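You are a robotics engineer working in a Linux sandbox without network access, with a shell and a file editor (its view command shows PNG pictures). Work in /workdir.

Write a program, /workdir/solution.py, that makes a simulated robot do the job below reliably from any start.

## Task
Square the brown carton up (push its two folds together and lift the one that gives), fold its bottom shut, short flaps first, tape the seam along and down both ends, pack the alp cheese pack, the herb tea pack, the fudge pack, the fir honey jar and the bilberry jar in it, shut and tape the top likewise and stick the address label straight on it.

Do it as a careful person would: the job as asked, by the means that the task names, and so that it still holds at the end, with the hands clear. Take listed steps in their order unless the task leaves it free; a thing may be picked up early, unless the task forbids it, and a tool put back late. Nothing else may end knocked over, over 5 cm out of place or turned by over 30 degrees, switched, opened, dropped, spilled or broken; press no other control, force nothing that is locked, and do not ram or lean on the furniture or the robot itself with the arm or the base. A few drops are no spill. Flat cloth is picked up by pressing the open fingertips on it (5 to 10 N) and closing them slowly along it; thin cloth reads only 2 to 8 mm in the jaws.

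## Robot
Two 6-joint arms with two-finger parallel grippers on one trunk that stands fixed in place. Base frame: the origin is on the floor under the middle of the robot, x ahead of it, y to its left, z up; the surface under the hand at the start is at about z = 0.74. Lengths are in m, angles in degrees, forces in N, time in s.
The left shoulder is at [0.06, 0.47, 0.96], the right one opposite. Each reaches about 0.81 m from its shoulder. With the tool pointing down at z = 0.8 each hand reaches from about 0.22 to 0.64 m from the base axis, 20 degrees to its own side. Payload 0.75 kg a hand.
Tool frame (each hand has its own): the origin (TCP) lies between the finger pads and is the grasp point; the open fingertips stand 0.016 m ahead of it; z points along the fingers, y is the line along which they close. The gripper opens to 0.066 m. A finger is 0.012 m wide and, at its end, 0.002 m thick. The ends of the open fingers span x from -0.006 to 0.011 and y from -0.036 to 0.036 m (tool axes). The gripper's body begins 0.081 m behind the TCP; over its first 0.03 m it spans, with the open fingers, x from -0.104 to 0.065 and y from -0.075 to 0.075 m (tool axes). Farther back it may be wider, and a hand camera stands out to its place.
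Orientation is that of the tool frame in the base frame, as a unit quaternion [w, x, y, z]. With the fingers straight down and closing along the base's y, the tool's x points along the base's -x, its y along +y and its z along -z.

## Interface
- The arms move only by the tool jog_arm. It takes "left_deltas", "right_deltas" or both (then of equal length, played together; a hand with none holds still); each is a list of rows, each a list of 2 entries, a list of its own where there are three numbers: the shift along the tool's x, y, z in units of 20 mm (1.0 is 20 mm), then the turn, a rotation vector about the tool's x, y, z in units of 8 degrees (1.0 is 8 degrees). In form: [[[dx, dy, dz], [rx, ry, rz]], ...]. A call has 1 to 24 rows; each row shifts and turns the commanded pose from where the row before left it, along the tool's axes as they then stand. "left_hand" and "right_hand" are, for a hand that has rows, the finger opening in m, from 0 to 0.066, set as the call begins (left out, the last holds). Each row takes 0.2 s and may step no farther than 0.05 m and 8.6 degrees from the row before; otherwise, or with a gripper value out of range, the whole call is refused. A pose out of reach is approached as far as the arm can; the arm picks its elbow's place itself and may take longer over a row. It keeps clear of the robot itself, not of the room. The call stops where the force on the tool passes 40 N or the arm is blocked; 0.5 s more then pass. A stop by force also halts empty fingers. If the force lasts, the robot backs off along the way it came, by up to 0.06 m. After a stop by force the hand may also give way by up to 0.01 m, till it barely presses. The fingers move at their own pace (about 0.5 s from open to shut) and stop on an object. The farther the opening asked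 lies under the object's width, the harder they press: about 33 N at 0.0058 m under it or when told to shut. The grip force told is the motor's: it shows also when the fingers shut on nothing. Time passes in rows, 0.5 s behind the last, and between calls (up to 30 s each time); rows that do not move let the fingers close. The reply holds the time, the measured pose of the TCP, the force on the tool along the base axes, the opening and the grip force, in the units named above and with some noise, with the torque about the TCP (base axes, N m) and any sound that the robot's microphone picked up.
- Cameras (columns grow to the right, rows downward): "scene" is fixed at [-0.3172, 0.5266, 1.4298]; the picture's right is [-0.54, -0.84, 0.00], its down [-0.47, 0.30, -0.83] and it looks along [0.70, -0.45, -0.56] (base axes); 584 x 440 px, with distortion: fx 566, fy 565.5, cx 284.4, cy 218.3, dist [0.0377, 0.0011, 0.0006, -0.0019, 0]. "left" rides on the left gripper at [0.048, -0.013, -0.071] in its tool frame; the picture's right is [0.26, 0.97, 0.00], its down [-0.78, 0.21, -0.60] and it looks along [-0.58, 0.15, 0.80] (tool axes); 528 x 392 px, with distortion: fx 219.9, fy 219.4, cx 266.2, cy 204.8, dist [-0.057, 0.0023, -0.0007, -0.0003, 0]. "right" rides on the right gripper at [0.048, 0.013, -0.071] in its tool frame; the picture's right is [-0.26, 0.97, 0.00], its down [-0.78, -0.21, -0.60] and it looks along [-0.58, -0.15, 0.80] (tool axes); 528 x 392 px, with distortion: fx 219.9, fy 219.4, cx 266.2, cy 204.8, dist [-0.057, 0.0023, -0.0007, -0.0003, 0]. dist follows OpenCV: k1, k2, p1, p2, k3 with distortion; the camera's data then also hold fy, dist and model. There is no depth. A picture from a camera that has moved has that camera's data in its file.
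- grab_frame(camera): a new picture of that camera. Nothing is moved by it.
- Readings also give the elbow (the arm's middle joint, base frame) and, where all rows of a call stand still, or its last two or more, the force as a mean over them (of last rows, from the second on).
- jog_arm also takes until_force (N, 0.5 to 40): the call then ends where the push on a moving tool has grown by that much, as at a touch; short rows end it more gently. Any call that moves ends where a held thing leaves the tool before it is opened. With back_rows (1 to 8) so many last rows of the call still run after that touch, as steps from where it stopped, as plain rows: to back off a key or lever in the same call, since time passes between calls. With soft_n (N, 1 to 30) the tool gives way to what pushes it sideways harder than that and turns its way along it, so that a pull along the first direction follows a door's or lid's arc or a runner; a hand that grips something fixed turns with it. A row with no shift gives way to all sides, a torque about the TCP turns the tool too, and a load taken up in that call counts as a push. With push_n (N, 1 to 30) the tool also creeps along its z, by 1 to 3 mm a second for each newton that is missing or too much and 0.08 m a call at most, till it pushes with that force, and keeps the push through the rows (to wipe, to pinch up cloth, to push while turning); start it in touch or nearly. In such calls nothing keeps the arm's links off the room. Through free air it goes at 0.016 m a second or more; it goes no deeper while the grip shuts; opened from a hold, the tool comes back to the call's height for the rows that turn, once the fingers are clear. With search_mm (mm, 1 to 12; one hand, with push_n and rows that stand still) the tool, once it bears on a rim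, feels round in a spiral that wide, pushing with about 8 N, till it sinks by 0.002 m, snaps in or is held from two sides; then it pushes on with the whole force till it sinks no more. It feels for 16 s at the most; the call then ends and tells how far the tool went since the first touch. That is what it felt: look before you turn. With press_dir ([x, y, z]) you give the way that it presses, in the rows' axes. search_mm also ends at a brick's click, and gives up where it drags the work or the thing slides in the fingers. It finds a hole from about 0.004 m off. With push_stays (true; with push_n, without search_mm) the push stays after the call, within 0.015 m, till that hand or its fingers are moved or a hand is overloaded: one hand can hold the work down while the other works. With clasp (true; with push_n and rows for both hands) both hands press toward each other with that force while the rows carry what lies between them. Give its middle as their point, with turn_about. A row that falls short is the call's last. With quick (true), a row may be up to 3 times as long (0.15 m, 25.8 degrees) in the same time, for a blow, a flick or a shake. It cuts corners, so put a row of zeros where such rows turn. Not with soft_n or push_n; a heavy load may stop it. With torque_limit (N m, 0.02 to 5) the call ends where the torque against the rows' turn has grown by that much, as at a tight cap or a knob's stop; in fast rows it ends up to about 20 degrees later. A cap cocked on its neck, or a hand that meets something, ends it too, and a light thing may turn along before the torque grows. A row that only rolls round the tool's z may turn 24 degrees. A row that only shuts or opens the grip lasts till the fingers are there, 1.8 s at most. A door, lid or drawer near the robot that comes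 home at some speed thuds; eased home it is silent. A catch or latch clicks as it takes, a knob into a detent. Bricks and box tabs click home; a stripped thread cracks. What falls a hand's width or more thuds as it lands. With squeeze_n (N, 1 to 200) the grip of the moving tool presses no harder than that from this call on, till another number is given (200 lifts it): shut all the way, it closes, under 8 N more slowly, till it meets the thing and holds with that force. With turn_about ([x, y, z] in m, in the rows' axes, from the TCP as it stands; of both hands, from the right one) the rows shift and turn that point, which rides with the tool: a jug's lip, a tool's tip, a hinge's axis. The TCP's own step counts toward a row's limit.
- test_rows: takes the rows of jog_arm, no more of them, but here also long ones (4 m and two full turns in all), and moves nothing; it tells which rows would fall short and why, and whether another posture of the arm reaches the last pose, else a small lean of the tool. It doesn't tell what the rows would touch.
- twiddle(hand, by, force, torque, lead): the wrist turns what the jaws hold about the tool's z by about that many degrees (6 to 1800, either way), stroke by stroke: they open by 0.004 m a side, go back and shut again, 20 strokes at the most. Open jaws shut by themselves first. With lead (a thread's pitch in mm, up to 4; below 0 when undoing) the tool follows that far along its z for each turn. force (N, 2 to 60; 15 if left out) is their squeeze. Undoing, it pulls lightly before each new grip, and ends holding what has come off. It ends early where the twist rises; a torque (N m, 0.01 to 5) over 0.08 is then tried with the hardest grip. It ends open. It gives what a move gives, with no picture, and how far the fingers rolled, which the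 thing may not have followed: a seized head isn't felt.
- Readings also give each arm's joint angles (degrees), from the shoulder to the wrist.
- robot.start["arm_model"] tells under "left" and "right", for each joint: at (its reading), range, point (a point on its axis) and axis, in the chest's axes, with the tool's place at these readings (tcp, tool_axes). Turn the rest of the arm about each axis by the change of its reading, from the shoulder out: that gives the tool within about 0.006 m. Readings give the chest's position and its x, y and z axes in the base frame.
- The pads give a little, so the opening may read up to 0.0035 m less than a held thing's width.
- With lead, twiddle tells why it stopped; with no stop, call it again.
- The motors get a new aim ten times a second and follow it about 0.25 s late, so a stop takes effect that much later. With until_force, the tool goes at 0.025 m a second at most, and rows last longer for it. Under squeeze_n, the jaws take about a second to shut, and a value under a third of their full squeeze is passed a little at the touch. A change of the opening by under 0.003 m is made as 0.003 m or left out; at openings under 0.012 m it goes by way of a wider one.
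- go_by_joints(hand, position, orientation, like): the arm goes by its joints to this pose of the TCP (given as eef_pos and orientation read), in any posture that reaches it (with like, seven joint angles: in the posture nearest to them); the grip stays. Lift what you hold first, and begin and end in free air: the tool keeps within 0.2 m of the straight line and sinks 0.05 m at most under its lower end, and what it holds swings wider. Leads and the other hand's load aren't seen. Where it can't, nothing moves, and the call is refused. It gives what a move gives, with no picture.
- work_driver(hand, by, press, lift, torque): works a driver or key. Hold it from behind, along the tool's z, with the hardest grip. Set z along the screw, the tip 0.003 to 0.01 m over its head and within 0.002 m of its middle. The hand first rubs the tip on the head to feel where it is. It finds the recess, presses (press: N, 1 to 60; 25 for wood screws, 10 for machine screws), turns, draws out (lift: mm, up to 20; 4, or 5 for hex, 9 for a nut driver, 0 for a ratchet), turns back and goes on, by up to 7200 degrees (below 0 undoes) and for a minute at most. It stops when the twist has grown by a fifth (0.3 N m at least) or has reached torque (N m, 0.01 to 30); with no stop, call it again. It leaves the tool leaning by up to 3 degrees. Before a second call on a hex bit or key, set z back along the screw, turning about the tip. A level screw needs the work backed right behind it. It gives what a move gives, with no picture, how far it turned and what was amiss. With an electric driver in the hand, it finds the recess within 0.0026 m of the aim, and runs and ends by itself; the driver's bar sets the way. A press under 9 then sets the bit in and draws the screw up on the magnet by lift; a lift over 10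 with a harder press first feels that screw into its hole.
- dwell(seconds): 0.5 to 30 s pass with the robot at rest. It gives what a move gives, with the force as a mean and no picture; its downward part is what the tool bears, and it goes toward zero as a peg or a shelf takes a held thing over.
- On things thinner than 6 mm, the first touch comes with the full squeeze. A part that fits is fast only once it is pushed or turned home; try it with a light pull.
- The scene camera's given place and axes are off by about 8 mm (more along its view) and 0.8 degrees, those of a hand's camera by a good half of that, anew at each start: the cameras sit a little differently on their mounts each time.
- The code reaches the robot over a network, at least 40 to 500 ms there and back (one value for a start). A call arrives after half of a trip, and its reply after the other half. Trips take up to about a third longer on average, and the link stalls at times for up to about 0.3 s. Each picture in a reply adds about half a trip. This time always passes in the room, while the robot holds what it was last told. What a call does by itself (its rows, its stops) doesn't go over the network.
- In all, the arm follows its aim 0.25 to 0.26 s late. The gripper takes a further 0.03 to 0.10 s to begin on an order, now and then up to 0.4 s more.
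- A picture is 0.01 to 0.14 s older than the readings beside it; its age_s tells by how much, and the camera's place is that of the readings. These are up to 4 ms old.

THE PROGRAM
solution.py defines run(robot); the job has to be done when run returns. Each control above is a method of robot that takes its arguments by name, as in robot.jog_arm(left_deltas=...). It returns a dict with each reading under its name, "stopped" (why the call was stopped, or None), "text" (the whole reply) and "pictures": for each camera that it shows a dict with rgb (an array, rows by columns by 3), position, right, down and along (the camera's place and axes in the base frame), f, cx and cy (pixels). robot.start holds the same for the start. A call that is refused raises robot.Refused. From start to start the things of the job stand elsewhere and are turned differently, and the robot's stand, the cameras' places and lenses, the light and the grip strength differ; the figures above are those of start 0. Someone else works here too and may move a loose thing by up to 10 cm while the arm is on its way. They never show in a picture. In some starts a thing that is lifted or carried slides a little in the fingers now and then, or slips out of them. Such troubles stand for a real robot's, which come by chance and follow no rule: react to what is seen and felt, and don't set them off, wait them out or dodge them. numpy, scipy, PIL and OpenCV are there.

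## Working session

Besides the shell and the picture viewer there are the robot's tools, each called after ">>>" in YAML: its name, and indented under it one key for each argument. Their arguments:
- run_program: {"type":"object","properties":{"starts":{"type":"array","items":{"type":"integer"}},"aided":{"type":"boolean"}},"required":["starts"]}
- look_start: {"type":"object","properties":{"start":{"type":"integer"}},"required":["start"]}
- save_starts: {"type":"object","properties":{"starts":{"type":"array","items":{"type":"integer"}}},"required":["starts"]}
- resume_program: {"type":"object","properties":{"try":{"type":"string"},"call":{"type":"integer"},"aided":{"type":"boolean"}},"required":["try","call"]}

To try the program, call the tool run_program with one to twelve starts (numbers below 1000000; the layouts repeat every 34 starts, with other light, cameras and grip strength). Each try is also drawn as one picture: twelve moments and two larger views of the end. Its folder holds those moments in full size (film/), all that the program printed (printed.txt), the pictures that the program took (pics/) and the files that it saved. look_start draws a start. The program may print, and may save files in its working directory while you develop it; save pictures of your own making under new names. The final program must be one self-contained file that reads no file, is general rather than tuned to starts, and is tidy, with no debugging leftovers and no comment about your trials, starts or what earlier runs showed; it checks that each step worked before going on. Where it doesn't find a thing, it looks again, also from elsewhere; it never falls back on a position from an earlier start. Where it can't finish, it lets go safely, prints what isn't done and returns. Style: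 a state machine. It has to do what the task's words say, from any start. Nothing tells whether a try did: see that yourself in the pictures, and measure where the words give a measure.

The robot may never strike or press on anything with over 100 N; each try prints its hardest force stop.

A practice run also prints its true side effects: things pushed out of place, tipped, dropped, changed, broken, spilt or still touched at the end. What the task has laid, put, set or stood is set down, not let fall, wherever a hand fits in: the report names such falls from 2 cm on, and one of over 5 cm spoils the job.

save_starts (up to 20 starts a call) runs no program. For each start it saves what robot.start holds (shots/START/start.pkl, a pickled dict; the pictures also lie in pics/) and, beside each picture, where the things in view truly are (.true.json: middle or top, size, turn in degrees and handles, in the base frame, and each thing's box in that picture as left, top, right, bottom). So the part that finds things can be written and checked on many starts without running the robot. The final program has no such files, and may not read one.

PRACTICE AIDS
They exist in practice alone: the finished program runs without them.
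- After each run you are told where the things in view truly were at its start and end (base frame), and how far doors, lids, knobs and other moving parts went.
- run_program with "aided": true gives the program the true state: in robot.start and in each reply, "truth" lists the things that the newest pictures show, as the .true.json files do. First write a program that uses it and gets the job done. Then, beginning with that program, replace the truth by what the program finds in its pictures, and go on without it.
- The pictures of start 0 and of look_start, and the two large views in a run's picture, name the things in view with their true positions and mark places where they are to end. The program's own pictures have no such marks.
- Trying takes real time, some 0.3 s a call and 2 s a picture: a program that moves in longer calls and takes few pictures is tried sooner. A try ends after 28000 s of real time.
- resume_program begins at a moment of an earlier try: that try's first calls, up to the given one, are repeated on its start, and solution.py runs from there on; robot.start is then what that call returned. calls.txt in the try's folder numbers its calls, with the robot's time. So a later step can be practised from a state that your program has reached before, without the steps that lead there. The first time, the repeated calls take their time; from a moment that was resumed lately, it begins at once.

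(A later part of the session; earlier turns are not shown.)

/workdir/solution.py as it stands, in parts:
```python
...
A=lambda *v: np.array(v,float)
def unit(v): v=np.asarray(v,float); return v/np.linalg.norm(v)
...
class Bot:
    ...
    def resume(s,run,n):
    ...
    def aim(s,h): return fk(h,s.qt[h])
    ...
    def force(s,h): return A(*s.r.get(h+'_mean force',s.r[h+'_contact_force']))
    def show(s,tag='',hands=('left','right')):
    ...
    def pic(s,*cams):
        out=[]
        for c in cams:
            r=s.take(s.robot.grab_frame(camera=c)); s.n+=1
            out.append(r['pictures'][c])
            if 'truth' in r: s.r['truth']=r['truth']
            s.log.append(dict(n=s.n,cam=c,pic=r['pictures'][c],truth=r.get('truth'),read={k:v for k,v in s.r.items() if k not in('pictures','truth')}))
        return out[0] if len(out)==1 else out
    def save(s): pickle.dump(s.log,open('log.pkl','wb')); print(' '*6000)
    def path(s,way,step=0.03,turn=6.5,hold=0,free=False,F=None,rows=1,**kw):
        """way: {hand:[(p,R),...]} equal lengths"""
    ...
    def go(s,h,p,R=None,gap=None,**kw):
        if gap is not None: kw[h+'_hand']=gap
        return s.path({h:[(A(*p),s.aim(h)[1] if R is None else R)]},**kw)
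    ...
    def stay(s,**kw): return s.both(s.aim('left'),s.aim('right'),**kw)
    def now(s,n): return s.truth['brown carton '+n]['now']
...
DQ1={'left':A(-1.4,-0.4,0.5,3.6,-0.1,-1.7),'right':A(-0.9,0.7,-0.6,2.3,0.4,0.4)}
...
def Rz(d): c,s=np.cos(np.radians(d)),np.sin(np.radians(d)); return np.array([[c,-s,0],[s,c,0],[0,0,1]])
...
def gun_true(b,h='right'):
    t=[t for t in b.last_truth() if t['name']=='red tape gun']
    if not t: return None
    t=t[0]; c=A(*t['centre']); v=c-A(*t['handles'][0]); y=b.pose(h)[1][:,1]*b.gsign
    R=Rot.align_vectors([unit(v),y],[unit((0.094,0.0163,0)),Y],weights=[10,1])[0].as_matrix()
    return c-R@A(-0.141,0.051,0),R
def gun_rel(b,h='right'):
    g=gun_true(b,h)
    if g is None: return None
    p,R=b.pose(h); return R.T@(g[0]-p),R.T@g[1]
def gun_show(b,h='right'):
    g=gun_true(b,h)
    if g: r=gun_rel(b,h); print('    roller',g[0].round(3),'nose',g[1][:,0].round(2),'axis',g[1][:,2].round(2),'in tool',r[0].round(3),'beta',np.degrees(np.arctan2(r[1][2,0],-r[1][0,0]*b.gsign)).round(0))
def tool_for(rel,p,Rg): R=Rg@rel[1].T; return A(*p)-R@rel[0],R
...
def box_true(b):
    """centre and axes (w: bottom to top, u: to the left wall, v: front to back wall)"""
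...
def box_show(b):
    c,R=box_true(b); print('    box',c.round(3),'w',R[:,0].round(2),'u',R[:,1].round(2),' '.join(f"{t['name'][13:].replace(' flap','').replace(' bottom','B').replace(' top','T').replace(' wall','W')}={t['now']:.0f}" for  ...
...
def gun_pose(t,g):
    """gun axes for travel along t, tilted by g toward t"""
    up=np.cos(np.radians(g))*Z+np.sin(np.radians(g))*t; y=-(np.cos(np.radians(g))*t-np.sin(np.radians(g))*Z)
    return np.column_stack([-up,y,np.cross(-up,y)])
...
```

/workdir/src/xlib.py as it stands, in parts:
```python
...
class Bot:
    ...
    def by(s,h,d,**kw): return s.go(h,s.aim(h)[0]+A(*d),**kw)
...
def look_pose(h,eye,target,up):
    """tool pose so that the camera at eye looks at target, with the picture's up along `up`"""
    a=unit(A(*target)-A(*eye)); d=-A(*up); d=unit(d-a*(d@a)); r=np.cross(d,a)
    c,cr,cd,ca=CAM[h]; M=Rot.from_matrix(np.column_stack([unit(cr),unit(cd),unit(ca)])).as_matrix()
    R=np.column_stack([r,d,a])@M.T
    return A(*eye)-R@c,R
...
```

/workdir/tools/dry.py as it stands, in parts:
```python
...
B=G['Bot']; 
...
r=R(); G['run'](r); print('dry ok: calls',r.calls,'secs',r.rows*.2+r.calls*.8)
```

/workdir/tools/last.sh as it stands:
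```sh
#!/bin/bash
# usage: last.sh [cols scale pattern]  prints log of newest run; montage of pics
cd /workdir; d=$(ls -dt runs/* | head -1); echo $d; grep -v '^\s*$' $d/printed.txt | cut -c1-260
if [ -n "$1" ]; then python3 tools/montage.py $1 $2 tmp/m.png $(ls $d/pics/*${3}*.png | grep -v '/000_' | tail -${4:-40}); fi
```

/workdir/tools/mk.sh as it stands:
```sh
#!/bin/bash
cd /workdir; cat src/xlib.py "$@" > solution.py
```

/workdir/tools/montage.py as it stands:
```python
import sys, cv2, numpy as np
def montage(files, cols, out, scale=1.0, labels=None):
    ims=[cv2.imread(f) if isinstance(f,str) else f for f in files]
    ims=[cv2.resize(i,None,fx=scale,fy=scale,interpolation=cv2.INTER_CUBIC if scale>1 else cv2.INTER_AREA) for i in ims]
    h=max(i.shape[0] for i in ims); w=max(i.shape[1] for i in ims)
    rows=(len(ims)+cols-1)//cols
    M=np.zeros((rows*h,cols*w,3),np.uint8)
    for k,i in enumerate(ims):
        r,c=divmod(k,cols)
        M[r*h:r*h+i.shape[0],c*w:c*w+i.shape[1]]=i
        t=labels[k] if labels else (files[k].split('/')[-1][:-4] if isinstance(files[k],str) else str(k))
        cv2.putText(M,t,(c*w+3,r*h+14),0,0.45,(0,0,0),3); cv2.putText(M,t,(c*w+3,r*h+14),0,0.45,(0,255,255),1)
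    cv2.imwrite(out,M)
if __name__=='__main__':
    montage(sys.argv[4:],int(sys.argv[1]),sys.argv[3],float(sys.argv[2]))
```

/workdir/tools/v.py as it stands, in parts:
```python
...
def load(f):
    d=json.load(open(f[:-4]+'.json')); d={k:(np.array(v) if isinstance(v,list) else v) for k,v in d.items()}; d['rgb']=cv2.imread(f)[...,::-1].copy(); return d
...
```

View /workdir/tmp/m.png

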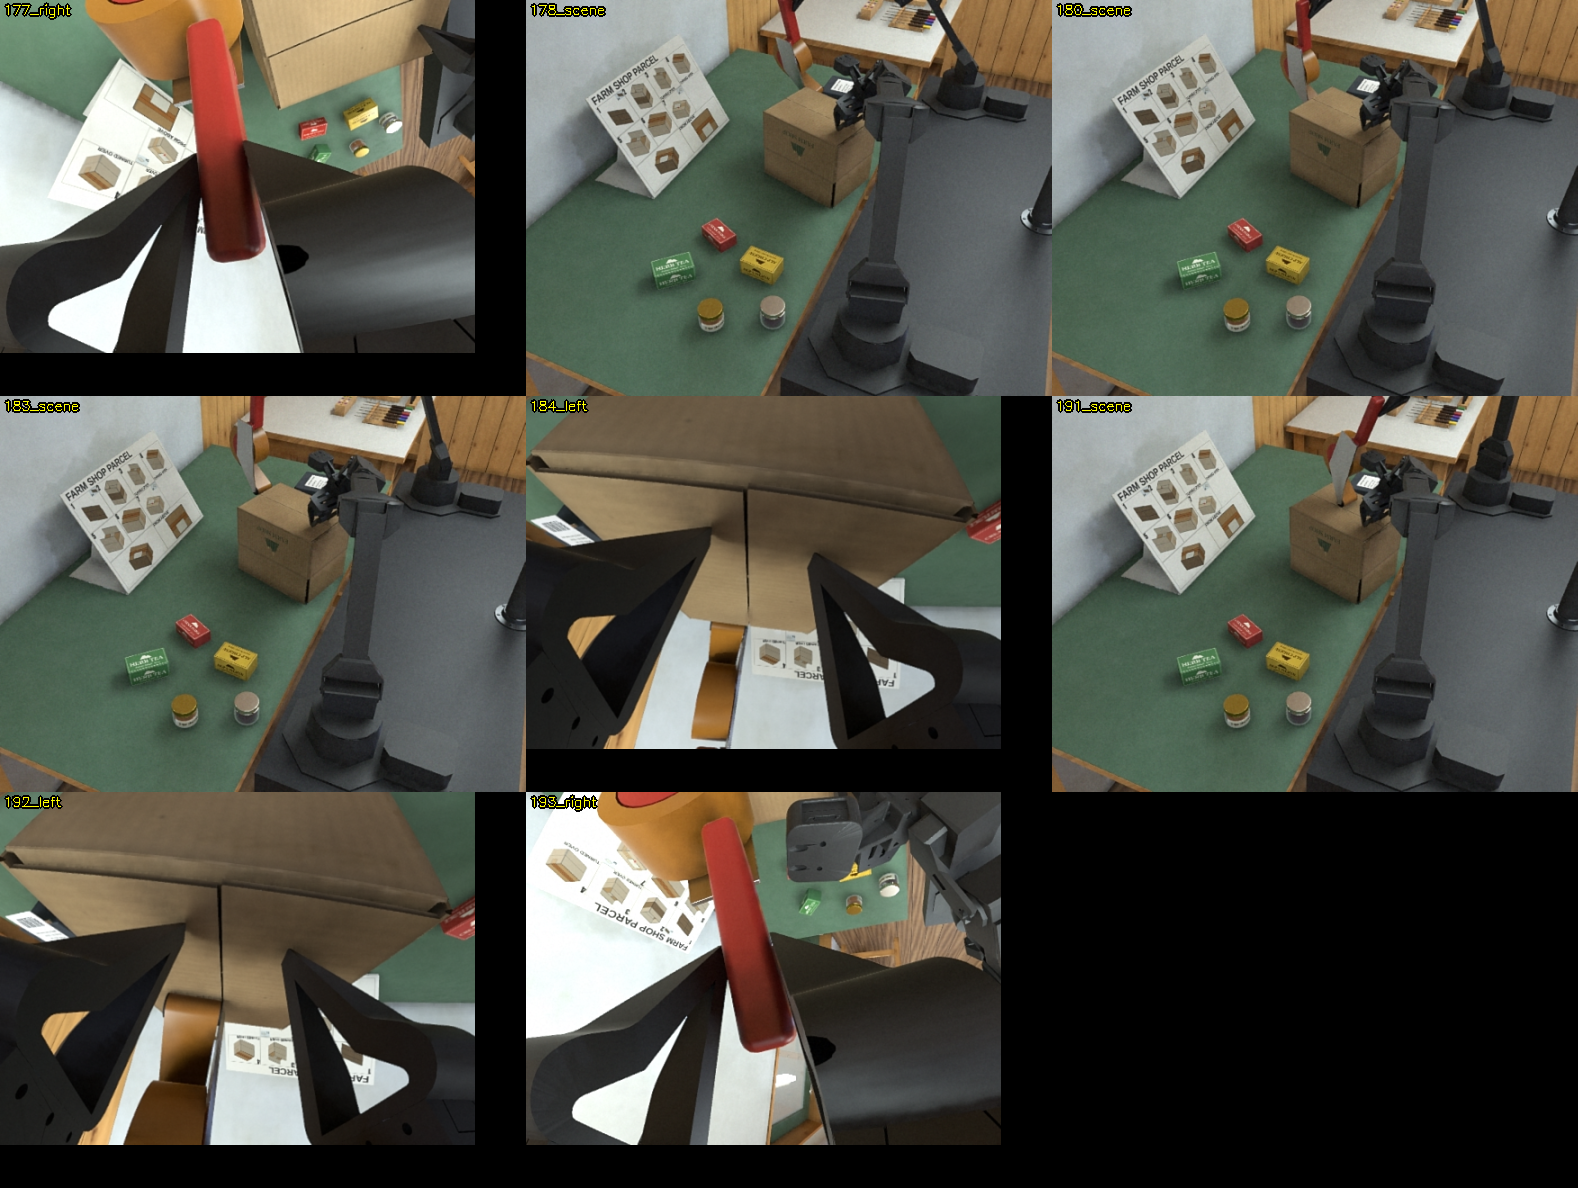

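```bash
cd /workdir && python3 - <<'E'
import cv2,numpy as np
a=cv2.imread('runs/027_start1/pics/191_scene.png')[60:230,240:430]; b=cv2.imread('runs/027_start1/pics/183_scene.png')[20:190,220:410]
c=cv2.imread('runs/027_start1/pics/192_left.png')[170:340,130:320]
cv2.imwrite('tmp/m.png',cv2.resize(np.hstack([a,b,c]),None,fx=3,fy=3,interpolation=cv2.INTER_CUBIC))
import pickle
for e in pickle.load(open('runs/027_start1/log.pkl','rb')):
    T=e.get('truth') or e['read'].get('truth') or []
    d={t['name']:t for t in T}
    print(e['n'],e.get('cam'),e['read']['right_eef_pos'],d.get('red tape gun',{}).get('centre'),d.get('red tape gun',{}).get('handles'),d.get('brown carton',{}).get('centre'),e['read']['right_finger_force'],[k for k in d if 'tape' in k])
E
ls runs/027_start1 runs/027_start1/film
```

```text
129 None [0.4184, -0.3174, 1.0302] [0.464, -0.295, 0.992] [[0.401, -0.319, 1.058]] [0.317, -0.151, 0.884] 30.1 ['red tape gun']
133 None [0.4188, -0.3177, 1.0322] [0.451, -0.296, 0.914] [[0.417, -0.318, 1.001]] [0.319, -0.159, 0.881] 29.6 ['red tape gun']
134 scene [0.4188, -0.3177, 1.0322] [0.451, -0.296, 0.915] [[0.417, -0.318, 1.001]] [0.319, -0.159, 0.881] 29.6 ['red tape gun']
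135 left [0.4188, -0.3177, 1.0322] [0.451, -0.296, 0.915] [[0.417, -0.318, 1.001]] [0.319, -0.159, 0.881] 29.6 ['red tape gun']
136 right [0.4188, -0.3177, 1.0322] [0.451, -0.296, 0.915] [[0.417, -0.318, 1.001]] [0.319, -0.159, 0.881] 29.6 ['red tape gun']
137 None [0.3243, -0.3023, 1.0626] [0.283, -0.326, 0.951] [[0.313, -0.298, 1.037]] [0.319, -0.159, 0.881] 29.6 ['red tape gun']
138 None [0.5032, -0.1885, 1.1561] [0.505, -0.211, 1.035] [[0.504, -0.184, 1.126]] [0.338, -0.151, 0.881] 30.2 ['red tape gun']
139 right [0.5032, -0.1885, 1.1561] [0.505, -0.211, 1.035] [[0.504, -0.183, 1.126]] [0.338, -0.151, 0.881] 30.2 ['red tape gun']
140 scene [0.5032, -0.1885, 1.1561] [0.505, -0.211, 1.035] [[0.504, -0.183, 1.126]] [0.338, -0.151, 0.881] 30.2 ['red tape gun']
141 None [0.5163, -0.161, 1.1449] [0.533, -0.162, 1.025] [[0.521, -0.15, 1.119]] [0.338, -0.151, 0.881] 30.5 ['red tape gun']
142 scene [0.5163, -0.161, 1.1449] [0.533, -0.162, 1.025] [[0.521, -0.15, 1.119]] [0.338, -0.151, 0.881] 30.5 ['red tape gun']
143 None [0.5019, -0.1587, 1.153] [0.526, -0.16, 1.033] [[0.508, -0.148, 1.126]] [0.338, -0.151, 0.881] 30.0 ['red tape gun']
144 None [0.4976, -0.1577, 1.2] [0.524, -0.156, 1.081] [[0.504, -0.146, 1.173]] [0.338, -0.151, 0.881] 29.9 ['red tape gun']
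145 scene [0.4976, -0.1577, 1.2] [0.524, -0.156, 1.081] [[0.504, -0.146, 1.173]] [0.338, -0.151, 0.881] 29.9 ['red tape gun']
146 left [0.4976, -0.1577, 1.2] [0.524, -0.156, 1.081] [[0.504, -0.146, 1.174]] [0.338, -0.151, 0.881] 29.9 ['red tape gun']
147 None [0.4853, -0.1499, 1.2015] [0.517, -0.152, 1.083] [[0.493, -0.14, 1.175]] [0.338, -0.151, 0.881] 30.2 ['red tape gun']
148 None [0.4694, -0.145, 1.2029] [0.508, -0.149, 1.087] [[0.479, -0.135, 1.176]] [0.338, -0.151, 0.881] 30.4 ['red tape gun']
149 None [0.4505, -0.1371, 1.1969] [0.498, -0.146, 1.083] [[0.462, -0.128, 1.17]] [0.338, -0.151, 0.881] 30.0 ['red tape gun']
150 None [0.383, -0.1125, 1.2092] [0.443, -0.125, 1.101] [[0.398, -0.105, 1.182]] [0.338, -0.151, 0.881] 30.0 ['red tape gun']
151 None [0.3379, -0.0933, 1.2096] [0.398, -0.107, 1.101] [[0.352, -0.086, 1.182]] [0.338, -0.151, 0.881] 30.1 ['red tape gun']
152 None [0.3096, -0.0819, 1.21] [0.369, -0.095, 1.101] [[0.324, -0.074, 1.182]] [0.338, -0.151, 0.881] 30.3 ['red tape gun']
153 scene [0.3096, -0.0819, 1.21] [0.369, -0.095, 1.101] [[0.324, -0.074, 1.182]] [0.338, -0.152, 0.881] 30.3 ['red tape gun']
154 left [0.3096, -0.0819, 1.21] [0.369, -0.095, 1.101] [[0.324, -0.075, 1.182]] [0.338, -0.152, 0.881] 30.3 ['red tape gun']
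155 right [0.3096, -0.0819, 1.21] [0.369, -0.095, 1.101] [[0.324, -0.075, 1.182]] [0.338, -0.152, 0.881] 30.3 ['red tape gun']
runs/027_start1:
calls.txt
film
film.png
log.pkl
pics
printed.txt
solution.py

runs/027_start1/film:
00_200s.png
01_211s.png
02_224s.png
03_238s.png
04_252s.png
05_252s.png
06_252s.png
07_263s.png
08_265s.png
09_270s.png
10_284s.png
11_285s.png
```

View /workdir/tmp/m.png

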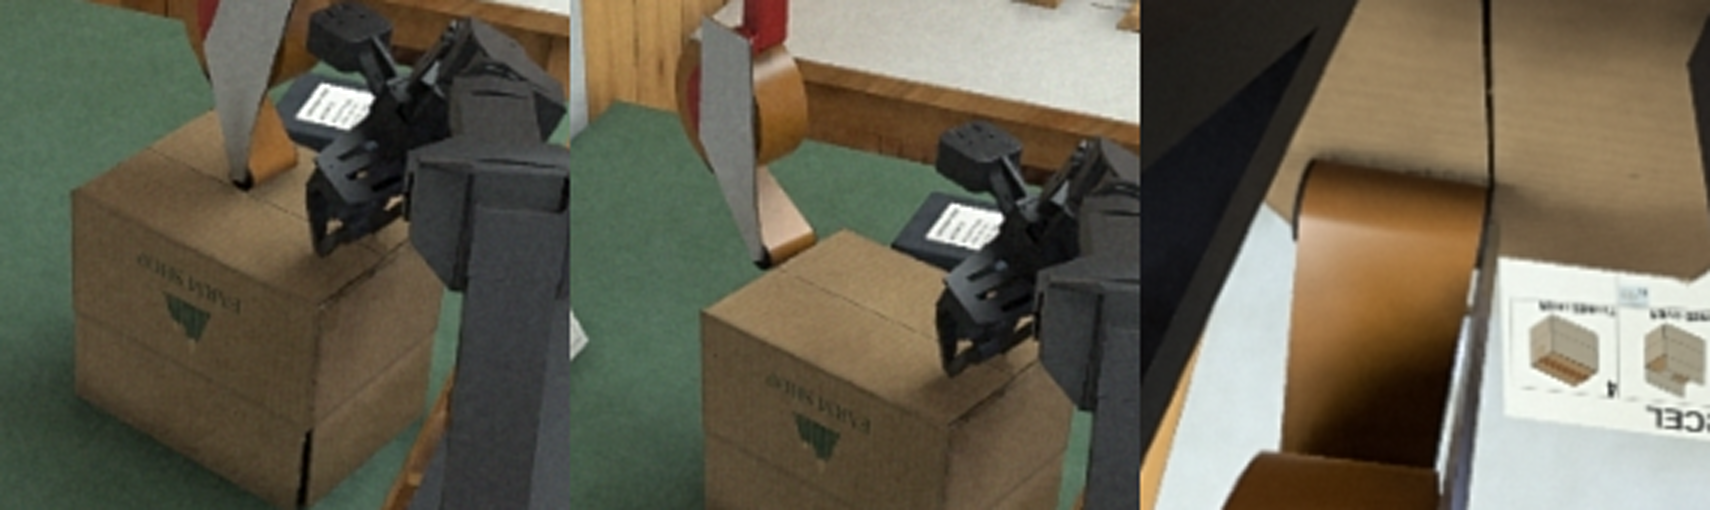

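View /workdir/runs/027_start1/film.png

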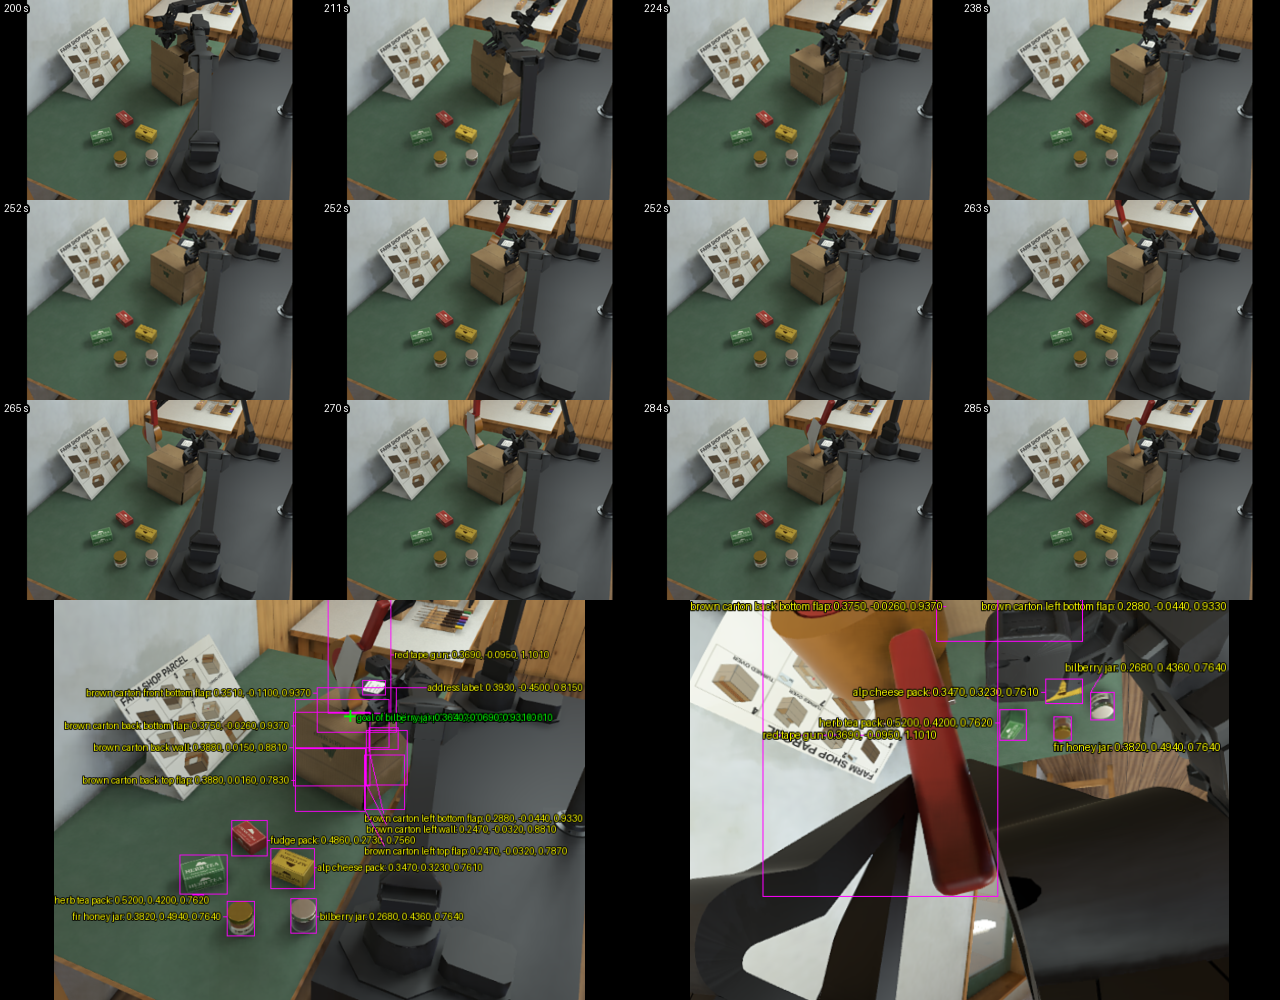

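```bash
cd /workdir && sed -n 120,132p runs/026_start1/calls.txt; cat > exp/e14.py <<'E'
def run(robot):
    b=Bot(robot,DQ1).resume('026_start1',127); b.gsign=-1
    b.go('left',b.aim('left')[0]+A(0.022,-0.008,0.004),F={'left':(0,0,-10)},rows=4,hold=2); b.show()
    b.pic('scene','left','right'); c,B=box_true(b); box_show(b); t=unit(B[:,1]*A(1,1,0)); c=A(c[0],c[1],0.941); l=np.cross(Z,t)
    g,R=b.aim('right')
    b.path({'right':[(g+d,R) for d in(A(0.003,0,0.03),A(0.02,0,0.09),A(0.04,0,0.15),A(0.04,0,0.27))]},step=0.015,hold=2); gun_show(b)
    b.stay(hold=15); gun_show(b); rel=gun_rel(b)
    cor=np.zeros(3)
    def at(s,z,g): return tool_for(rel,c+s*t+z*Z+cor,gun_pose(t,g))
    def where(): d=gun_true(b)[0]-c; return A(d@t,d@l,d[2])
    def st(tag):
        g=gun_true(b); r=gun_rel(b); cc,BB=box_true(b); d=g[0]-cc
        print(tag,'n',b.n,'s,lat,z',A(d@BB[:,1],d@BB[:,2],g[0][2]-0.941).round(3),'axis',(BB.T@g[1][:,2]).round(2),'rel',r[0].round(3),'F',(b.force('right')@np.column_stack([t,l,Z])).round(0),b.force('left').round(0),'box',cc.round(3),b.now('back bottom flap'),b.now('front bottom flap'),b.r['stopped'] or '')
    b.at['right']=rel[0]
    b.go('right',*tool_for(rel,(0.42,-0.34,0.89),gun_pose(Rz(-85)@X,0)),hold=1)
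    b.path({'right':[tool_for(rel,(0.45,-0.30,0.89),gun_pose(Rz(-150)@X,0)),tool_for(rel,(0.5,-0.22,0.89),gun_pose(t,0))]},hold=2,free=True); b.pic('right','scene'); rel=gun_rel(b); st('ready')
    for k in range(2):
        b.go('right',*at(-0.15,-0.045,0),hold=2,step=0.015); st('near'); e=A(-0.15,0,-0.045)-where(); cor+=e[1]*l+e[2]*Z+e[0]*t
    b.pic('scene')
    b.go('right',*at(-0.136,-0.045,0),hold=5,rows=5,F={'right':3*t}); st('wall')
    b.go('right',*at(-0.136,-0.005,0),hold=1,step=0.005); st('up'); b.pic('scene','left')
    for a,g in((30,3),(60,6),(90,10)):
        n=-np.cos(np.radians(a))*t+np.sin(np.radians(a))*Z
        b.go('right',*at(-0.1235-0.0125*np.cos(np.radians(a)),0.004+0.0125*np.sin(np.radians(a)),g),rows=3,F={'right':-n*(3+a/45)}); st(a)
    for s,g in((-0.08,15),(-0.03,15),(0.01,15)):
        b.go('right',*at(s,0.0125,g),step=0.006,hold=1); st(s); cor-=0.7*where()[1]*l
    b.pic('scene','left','right')
    b.save()
E
tools/mk.sh exp/e14.py && sed -i 's/cor+=e.*$/pass/; s/cor-=0.7.*$/pass/' solution.py && python3 tools/dry.py 026_start1 127 m 2>&1 | tail -2;  tools/mk.sh exp/e14.py
```

```text
120 226.6 s jog_arm
121 228.4 s jog_arm
122 228.8 s grab_frame
123 229.3 s grab_frame
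124 229.7 s grab_frame
125 235.5 s jog_arm
126 238.2 s jog_arm
127 241.4 s jog_arm
128 243.2 s jog_arm
129 248.6 s jog_arm
130 248.8 s grab_frame
131 249.4 s grab_frame
132 249.9 s grab_frame
                      ^^^^^^^^^^^^^^^^^^^^^^^^^^^^^^^^^^^^^^^^^^^^^^^^^^^^^^^^^^^^^^^^^^^^^^^^^^^^
RuntimeError: unreachable right row 4/7 [ 0.4114 -0.3097  1.0743] q=[  20.3583   27.3652   54.0386   10.4475  129.3468 -160.3817] m=-3.3468475195608676
```

```bash
cd /workdir && python3 - <<'E'
s=open('exp/e14.py').read()
s=s.replace("'026_start1',127","'026_start1',128")
s=s.replace("""    b.go('right',*tool_for(rel,(0.42,-0.34,0.89),gun_pose(Rz(-85)@X,0)),hold=1)
    b.path({'right':[tool_for(rel,(0.45,-0.30,0.89),gun_pose(Rz(-150)@X,0)),tool_for(rel,(0.5,-0.22,0.89),gun_pose(t,0))]},hold=2,free=True)""","""    b.path({'right':[(A(0.42,-0.33,1.05),Rz(-60)@R),(A(0.43,-0.33,1.05),Rz(-118)@R),tool_for(rel,(0.49,-0.24,0.89),gun_pose(t,0))]},hold=2,free=True)""")
open('exp/e14.py','w').write(s)
E
tools/mk.sh exp/e14.py && sed -i 's/cor+=e.*$/pass/; s/cor-=0.7.*$/pass/' solution.py && python3 tools/dry.py 026_start1 128 m 2>&1 | tail -2;  tools/mk.sh exp/e14.py
```

```text
dry ok: calls 15 secs 41.0
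```

>>> resume_program:
  try: "026_start1"
  call: 128
  aided: true

```text
start 1: the program ran to its end; ended at 290 s after 26 calls; force stops 0; side effects: w carton back bottom is still touched; w carton front bottom is still touched; w tape gun is still touched; picture: runs/028_start1/film.png
truly, at the start (base frame, m): brown carton middle [0.418, 0.085, 0.742], turned -90.0 degrees; alp cheese pack middle [0.353, 0.302, 0.761], turned 19.0 degrees; brown carton inside top [0.368, 0.085, 0.828], turned -90.0 degrees; herb tea pack middle [0.52, 0.42, 0.762], turned -135.0 degrees; fudge pack middle [0.486, 0.273, 0.756], turned 155.0 degrees; fir honey jar middle [0.382, 0.494, 0.764], turned -117.0 degrees; bilberry jar middle [0.268, 0.436, 0.764], turned 41.0 degrees; address label middle [0.393, -0.45, 0.815], turned -90.0 degrees; brown carton back bottom flap middle [0.319, -0.085, 0.752], turned to 0.0 degrees (shut 90.0, open 0.0); brown carton back wall middle [0.418, -0.085, 0.752], turned to 178.0 degrees (shut 90.0, open 0.0); brown carton front bottom flap middle [0.319, 0.085, 0.742], turned to 0.0 degrees (shut 90.0, open 0.0); brown carton left bottom flap middle [0.323, 0.12, 0.749], turned to 0.0 degrees (shut 90.0, open 0.0); brown carton left wall middle [0.418, 0.12, 0.749], turned to 2.0 degrees (shut 90.0, open 0.0); brown carton back top flap middle [0.517, -0.085, 0.752], turned to 0.0 degrees (shut 90.0, open 0.0); brown carton front top flap middle [0.517, 0.085, 0.742], turned to 0.0 degrees (shut 90.0, open 0.0); brown carton left top flap middle [0.513, 0.12, 0.749], turned to 0.0 degrees (shut 90.0, open 0.0)
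truly, at the end (base frame, m): brown carton middle [0.323, -0.162, 0.881], turned -24.0 degrees; alp cheese pack middle [0.347, 0.323, 0.761], turned -4.0 degrees; brown carton inside top [0.358, -0.082, 0.931], turned -24.0 degrees; herb tea pack middle [0.52, 0.42, 0.762], turned -135.0 degrees; fudge pack middle [0.486, 0.273, 0.756], turned 155.0 degrees; fir honey jar middle [0.382, 0.494, 0.764], turned -117.0 degrees; bilberry jar middle [0.268, 0.436, 0.764], turned 41.0 degrees; address label middle [0.393, -0.45, 0.815], turned -90.0 degrees; brown carton left bottom flap middle [0.284, -0.048, 0.933], turned to 90.2 degrees (shut 90.0, open 0.0); brown carton left wall middle [0.244, -0.032, 0.881], turned to 92.1 degrees (shut 90.0, open 0.0); red tape gun middle [0.361, -0.081, 1.101], turned -22.0 degrees; brown carton back bottom flap middle [0.37, -0.04, 0.937], turned to 90.3 degrees (shut 90.0, open 0.0); brown carton front bottom flap middle [0.341, -0.122, 0.937], turned to 90.3 degrees (shut 90.0, open 0.0); brown carton back wall middle [0.387, 0.0, 0.881], turned to 87.9 degrees (shut 90.0, open 0.0); brown carton left top flap middle [0.244, -0.032, 0.786], turned to 0.0 degrees (shut 90.0, open 0.0); brown carton back top flap middle [0.388, 0.002, 0.783], turned to -2.5 degrees (shut 90.0, open 0.0)
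truly, parts that move: brown carton back bottom flap turns from 90 (shut) to 0 (open) degrees: 0 at the start, -1.4 to 90.3 on the way, 90.3 at the end; brown carton back wall turns from 90 (shut) to 0 (open) degrees: 178 at the start, 87.9 to 178 on the way, 87.9 at the end; brown carton front bottom flap turns from 90 (shut) to 0 (open) degrees: 0 at the start, -1.4 to 90.3 on the way, 90.3 at the end; brown carton left bottom flap turns from 90 (shut) to 0 (open) degrees: 0 at the start, 0 to 95.1 on the way, 90.2 at the end; brown carton left wall turns from 90 (shut) to 0 (open) degrees: 2 at the start, 2 to 92.1 on the way, 92.1 at the end; brown carton back top flap turns from 90 (shut) to 0 (open) degrees: 0 at the start, -2.5 to 1.6 on the way, -2.5 at the end; brown carton front top flap turns from 90 (shut) to 0 (open) degrees: 0 at the start, -0.9 to 2.9 on the way, 2.9 at the end; brown carton left top flap turns from 90 (shut) to 0 (open) degrees: 0 at the start, 0 to 0 on the way, 0 at the end
```

```bash
cd /workdir && tools/last.sh 3 0.9 "" 6
```

```text
runs/028_start1
[129] |l p=[0.278 -0.034 0.955] e=[-7 2 -2] [1 0 -0] F=[-6 8 14] g=0.0517 |r p=[0.38 -0.314 0.763] e=[-0 0 -2] [-0 0 0] F=[1 -0 4] g=0.0218
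    box [ 0.354 -0.079  0.881] w [ 0. -0. -1.] u [-0.92  0.39 -0.  ] backB=90 backW=88 frontB=90 frontT=3 leftB=90 leftW=92
    roller [ 0.563 -0.332  0.885] nose [ 0.66  0.08 -0.74] axis [0.74 0.08 0.67] in tool [0.142 0.033 0.142] beta 47.0
    roller [ 0.564 -0.332  0.888] nose [ 0.67  0.08 -0.74] axis [0.73 0.08 0.68] in tool [0.143 0.033 0.142] beta 47.0
ready n 138 s,lat,z [-0.186 -0.095 -0.06 ] axis [ 0.01 -0.01 -1.  ] rel [0.142 0.033 0.144] F [ 4.  3. -6.] [-6.  6. 16.] box [ 0.355 -0.08   0.881] 90.2 90.3 
near n 139 s,lat,z [-0.146 -0.003 -0.048] axis [-0.02 -0.01 -1.  ] rel [0.143 0.033 0.141] F [ 5.  6. -7.] [-6.  5. 16.] box [ 0.355 -0.08   0.881] 90.2 90.3 
near n 140 s,lat,z [-0.15   0.003 -0.045] axis [-0.02 -0.   -1.  ] rel [0.143 0.034 0.141] F [ 5.  6. -7.] [-6.  5. 16.] box [ 0.355 -0.08   0.881] 90.2 90.3 
wall n 142 s,lat,z [-0.138  0.001 -0.052] axis [-0.02  0.02 -1.  ] rel [0.14  0.027 0.145] F [-10.  -6.  -1.] [-6.  6. 17.] box [ 0.355 -0.08   0.881] 90.2 90.3 
up n 143 s,lat,z [-0.137  0.005 -0.008] axis [-0.    0.02 -1.  ] rel [0.139 0.026 0.146] F [ 1.  7. -9.] [-6.  5. 16.] box [ 0.355 -0.08   0.881] 90.2 90.3 
30 n 146 s,lat,z [-0.132  0.005  0.003] axis [-0.01  0.03 -1.  ] rel [0.14  0.025 0.146] F [-6. -5. -1.] [-5.  4. 16.] box [ 0.355 -0.08   0.881] 90.2 90.3 
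60 n 147 s,lat,z [-0.132  0.001  0.001] axis [-0.02  0.02 -1.  ] rel [0.139 0.025 0.147] F [-8. -6.  2.] [-5.  5. 17.] box [ 0.355 -0.08   0.881] 90.2 90.3 
90 n 148 s,lat,z [-0.13  -0.002  0.001] axis [-0.02 -0.01 -1.  ] rel [0.139 0.026 0.146] F [-5. -7.  1.] [-5.  5. 16.] box [ 0.355 -0.08   0.881] 90.2 90.3 
-0.08 n 149 s,lat,z [-0.097  0.001  0.01 ] axis [-0.   -0.01 -1.  ] rel [0.14  0.017 0.147] F [-4. -5.  5.] [-6.  4. 16.] box [ 0.355 -0.08   0.881] 90.3 90.3 
-0.03 n 150 s,lat,z [-0.046  0.001  0.01 ] axis [-0.01 -0.01 -1.  ] rel [0.141 0.019 0.146] F [-3. -4.  6.] [-4.  4. 16.] box [ 0.355 -0.08   0.881] 90.3 90.3 
0.01 n 151 s,lat,z [-0.003  0.003  0.01 ] axis [ 0.   -0.01 -1.  ] rel [0.14  0.022 0.146] F [-1. -5.  6.] [-4.  4. 16.] box [ 0.355 -0.08   0.881] 90.3 90.3 
```

View /workdir/tmp/m.png

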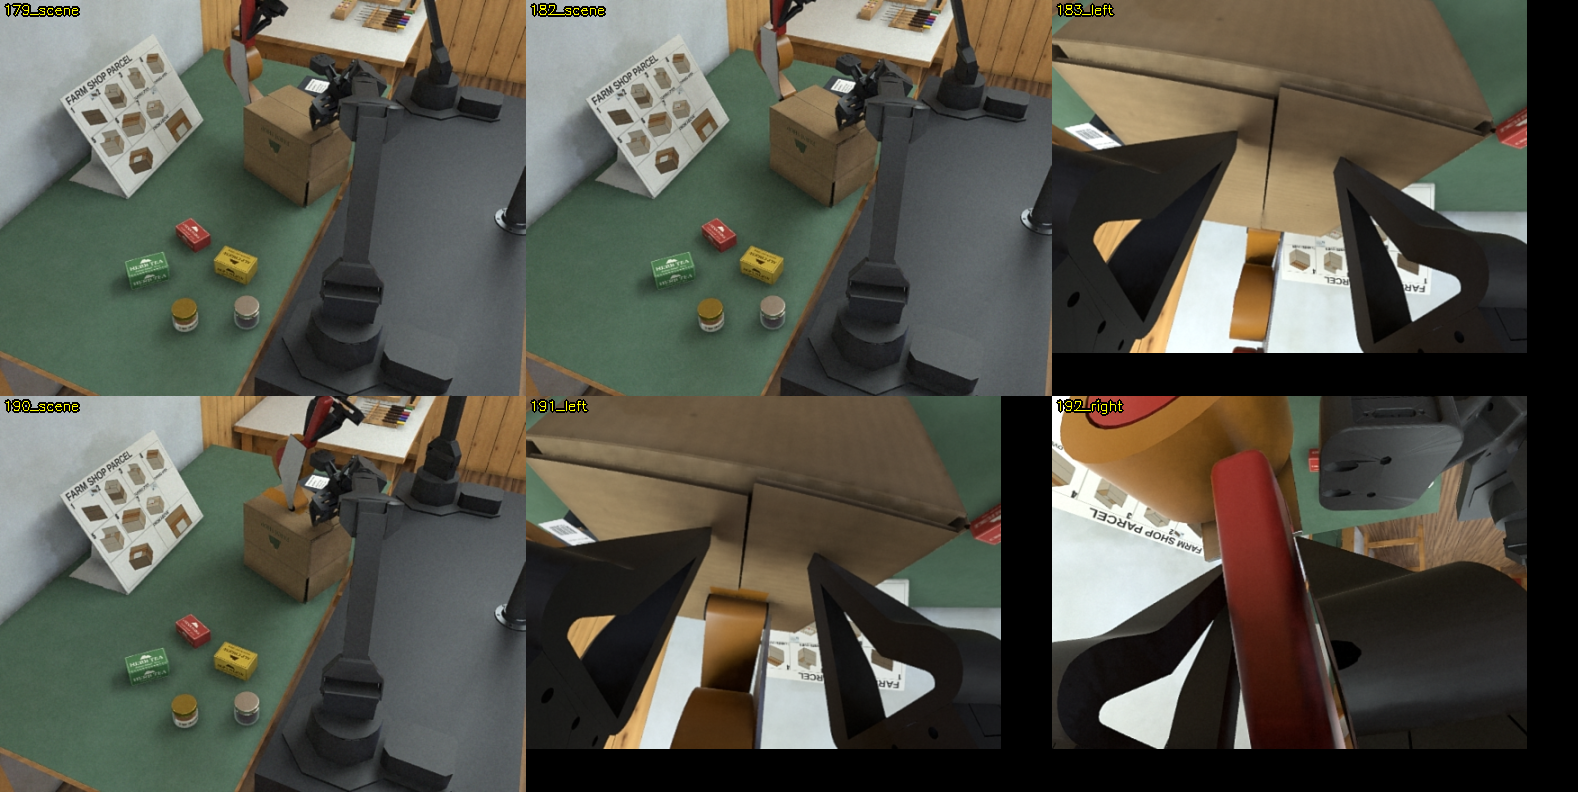

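```bash
cd /workdir && tail -1 runs/028_start1/calls.txt; cat > exp/tapelib.py <<'E'
class T:
    def __init__(s,b,top=0.941):
        s.b=b; b.gsign=-1; b.pic('scene','right'); c,B=box_true(b); s.t=unit(B[:,1]*A(1,1,0)); s.c=A(c[0],c[1],top); s.l=np.cross(Z,s.t)
        r=gun_rel(b); s.rel=(A(r[0][0],0.033,r[0][2]),r[1]); b.at['right']=s.rel[0]; s.cor=np.zeros(3)
    def at(s,a,z,g,lat=0): return tool_for(s.rel,s.c+a*s.t+z*Z+lat*s.l+s.cor,gun_pose(s.t,g))
    def st(s,tag):
        b=s.b; g=gun_true(b); r=gun_rel(b); cc,BB=box_true(b); d=g[0]-cc
        print(tag,'n',b.n,'s,lat,z',A(d@BB[:,1],d@BB[:,2],g[0][2]-s.c[2]).round(3),'g',np.degrees(np.arcsin(-g[1][:,0]@s.t)).round(),'rel',r[0].round(3),'F',(b.force('right')@np.column_stack([s.t,s.l,Z])).round(0),'box',cc.round(3),BB[:,0].round(2),b.now('back bottom flap'),b.now('front bottom flap'),b.r['stopped'] or '',*[f'{k}:{v}' for k,v in b.r.items() if 'sound' in k or 'hear' in k])
E
cat > exp/e15.py <<'E'
def run(robot):
    b=Bot(robot,DQ1).resume('028_start1',154); k=T(b); t=k.t; k.st('start')
    b.by('left',0.015*Z,rows=5,F={'left':(0,0,0)},hold=3); k.st('left off')
    b.go('left',*look_pose('left',(0.2,0.17,1.0),(0.27,-0.04,0.92),-Z),hold=1); b.pic('left'); k.st('left away')
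    for s,g in((0.06,25),(0.12,38)):
        b.go('right',*k.at(s,0.0125,g),step=0.006,hold=1,F={'right':-3*Z}); k.st(s)
    b.pic('left')
    for a,g in((60,44),(30,50),(0,55)):
        n=np.cos(np.radians(a))*t+np.sin(np.radians(a))*Z
        b.go('right',*k.at(0.1235+0.0125*np.cos(np.radians(a)),0.004+0.0125*np.sin(np.radians(a)),g),rows=3,hold=1,F={'right':-n*(0.5+a/45)}); k.st(a)
    b.pic('left')
    b.go('right',*k.at(0.136,-0.03,55),step=0.005,hold=1); k.st('down'); b.pic('left','scene')
    b.save()
E
tools/mk.sh exp/tapelib.py exp/e15.py && python3 tools/dry.py 028_start1 154 m 2>&1 | tail -2
```

```text
154 289.8 s grab_frame
dry ok: calls 8 secs 21.0
```

>>> resume_program:
  try: "028_start1"
  call: 154
  aided: true

```text
start 1: the program ran to its end; ended at 314 s after 15 calls; force stops 0; side effects: w tape gun is still touched; picture: runs/029_start1/film.png
truly, at the start (base frame, m): brown carton middle [0.418, 0.085, 0.742], turned -90.0 degrees; alp cheese pack middle [0.353, 0.302, 0.761], turned 19.0 degrees; brown carton inside top [0.368, 0.085, 0.828], turned -90.0 degrees; herb tea pack middle [0.52, 0.42, 0.762], turned -135.0 degrees; fudge pack middle [0.486, 0.273, 0.756], turned 155.0 degrees; fir honey jar middle [0.382, 0.494, 0.764], turned -117.0 degrees; bilberry jar middle [0.268, 0.436, 0.764], turned 41.0 degrees; address label middle [0.393, -0.45, 0.815], turned -90.0 degrees; brown carton back bottom flap middle [0.319, -0.085, 0.752], turned to 0.0 degrees (shut 90.0, open 0.0); brown carton back wall middle [0.418, -0.085, 0.752], turned to 178.0 degrees (shut 90.0, open 0.0); brown carton front bottom flap middle [0.319, 0.085, 0.742], turned to 0.0 degrees (shut 90.0, open 0.0); brown carton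 left bottom flap middle [0.323, 0.12, 0.749], turned to 0.0 degrees (shut 90.0, open 0.0); brown carton left wall middle [0.418, 0.12, 0.749], turned to 2.0 degrees (shut 90.0, open 0.0); brown carton back top flap middle [0.517, -0.085, 0.752], turned to 0.0 degrees (shut 90.0, open 0.0); brown carton front top flap middle [0.517, 0.085, 0.742], turned to 0.0 degrees (shut 90.0, open 0.0); brown carton left top flap middle [0.513, 0.12, 0.749], turned to 0.0 degrees (shut 90.0, open 0.0)
truly, at the end (base frame, m): alp cheese pack middle [0.347, 0.323, 0.761], turned -4.0 degrees; brown carton inside top [0.363, -0.081, 0.931], turned -24.0 degrees; herb tea pack middle [0.52, 0.42, 0.762], turned -135.0 degrees; fudge pack middle [0.486, 0.273, 0.756], turned 155.0 degrees; fir honey jar middle [0.382, 0.494, 0.764], turned -117.0 degrees; bilberry jar middle [0.268, 0.436, 0.764], turned 41.0 degrees; address label middle [0.393, -0.45, 0.815], turned -90.0 degrees; red tape gun middle [0.158, 0.005, 1.029], turned -23.0 degrees; brown carton left wall middle [0.249, -0.03, 0.881], turned to 92.1 degrees (shut 90.0, open 0.0); brown carton left bottom flap middle [0.289, -0.046, 0.933], turned to 90.0 degrees (shut 90.0, open 0.0); brown carton back bottom flap middle [0.375, -0.039, 0.937], turned to 90.3 degrees (shut 90.0, open 0.0); brown carton back wall middle [0.392, 0.001, 0.881], turned to 87.9 degrees (shut 90.0, open 0.0); brown carton left top flap middle [0.249, -0.03, 0.787], turned to 0.0 degrees (shut 90.0, open 0.0); brown carton front bottom flap middle [0.345, -0.121, 0.937], turned to 90.3 degrees (shut 90.0, open 0.0); brown carton back top flap middle [0.392, 0.001, 0.783], turned to -0.7 degrees (shut 90.0, open 0.0)
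truly, parts that move: brown carton back bottom flap turns from 90 (shut) to 0 (open) degrees: 0 at the start, 0 to 90.3 on the way, 90.3 at the end; brown carton back wall turns from 90 (shut) to 0 (open) degrees: 178 at the start, 87.9 to 178 on the way, 87.9 at the end; brown carton front bottom flap turns from 90 (shut) to 0 (open) degrees: 0 at the start, 0 to 90.3 on the way, 90.3 at the end; brown carton left bottom flap turns from 90 (shut) to 0 (open) degrees: 0 at the start, 0 to 90.5 on the way, 90 at the end; brown carton left wall turns from 90 (shut) to 0 (open) degrees: 2 at the start, 2 to 92.1 on the way, 92.1 at the end; brown carton back top flap turns from 90 (shut) to 0 (open) degrees: 0 at the start, -2.2 to 0 on the way, -0.7 at the end; brown carton front top flap turns from 90 (shut) to 0 (open) degrees: 0 at the start, 0 to 2.9 on the way, 2.9 at the end; brown carton left top flap turns from 90 (shut) to 0 (open) degrees: 0 at the start, 0 to 0 on the way, 0 at the end
```

```bash
cd /workdir && tools/last.sh 3 0.9 "" 5
```

```text
runs/029_start1
start n 156 s,lat,z [-0.003  0.     0.01 ] g 19.0 rel [0.142 0.021 0.145] F [-2. -6.  7.] box [ 0.355 -0.08   0.881] [-0.  0. -1.] 90.3 90.3 
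left off n 157 s,lat,z [-0.003  0.001  0.01 ] g 18.0 rel [0.141 0.021 0.146] F [-1. -4.  6.] box [ 0.355 -0.08   0.881] [-0.  0. -1.] 90.3 90.3 
left away n 159 s,lat,z [-0.002  0.001  0.01 ] g 18.0 rel [0.141 0.022 0.146] F [-1. -3.  5.] box [ 0.354 -0.08   0.881] [-0.  0. -1.] 90.3 90.3 
0.06 n 160 s,lat,z [ 0.047 -0.004  0.01 ] g 25.0 rel [0.141 0.027 0.146] F [-2.  3.  3.] box [ 0.356 -0.078  0.881] [-0.  0. -1.] 90.3 90.3  heard:rip
0.12 n 161 s,lat,z [ 0.109 -0.001  0.009] g 38.0 rel [0.141 0.025 0.147] F [-4.  4. -1.] box [ 0.355 -0.078  0.881] [-0.  0. -1.] 90.3 90.3  heard:rip, rip, rip
60 n 163 s,lat,z [ 0.122 -0.003  0.009] g 43.0 rel [0.14  0.026 0.147] F [-3.  5. -5.] box [ 0.355 -0.078  0.881] [-0.  0. -1.] 90.3 90.3 
30 n 164 s,lat,z [ 0.128 -0.002  0.005] g 49.0 rel [0.14  0.027 0.148] F [-3.  3. -6.] box [ 0.355 -0.078  0.881] [-0.  0. -1.] 90.3 90.3 
0 n 165 s,lat,z [ 0.132 -0.001  0.   ] g 54.0 rel [0.141 0.027 0.146] F [ 1. -1. -2.] box [ 0.357 -0.078  0.881] [-0.  0. -1.] 90.3 90.3 
down n 167 s,lat,z [ 0.135 -0.002 -0.036] g 54.0 rel [0.14  0.027 0.147] F [ 2. -1. -2.] box [ 0.359 -0.079  0.881] [-0.  0. -1.] 90.3 90.3 
```

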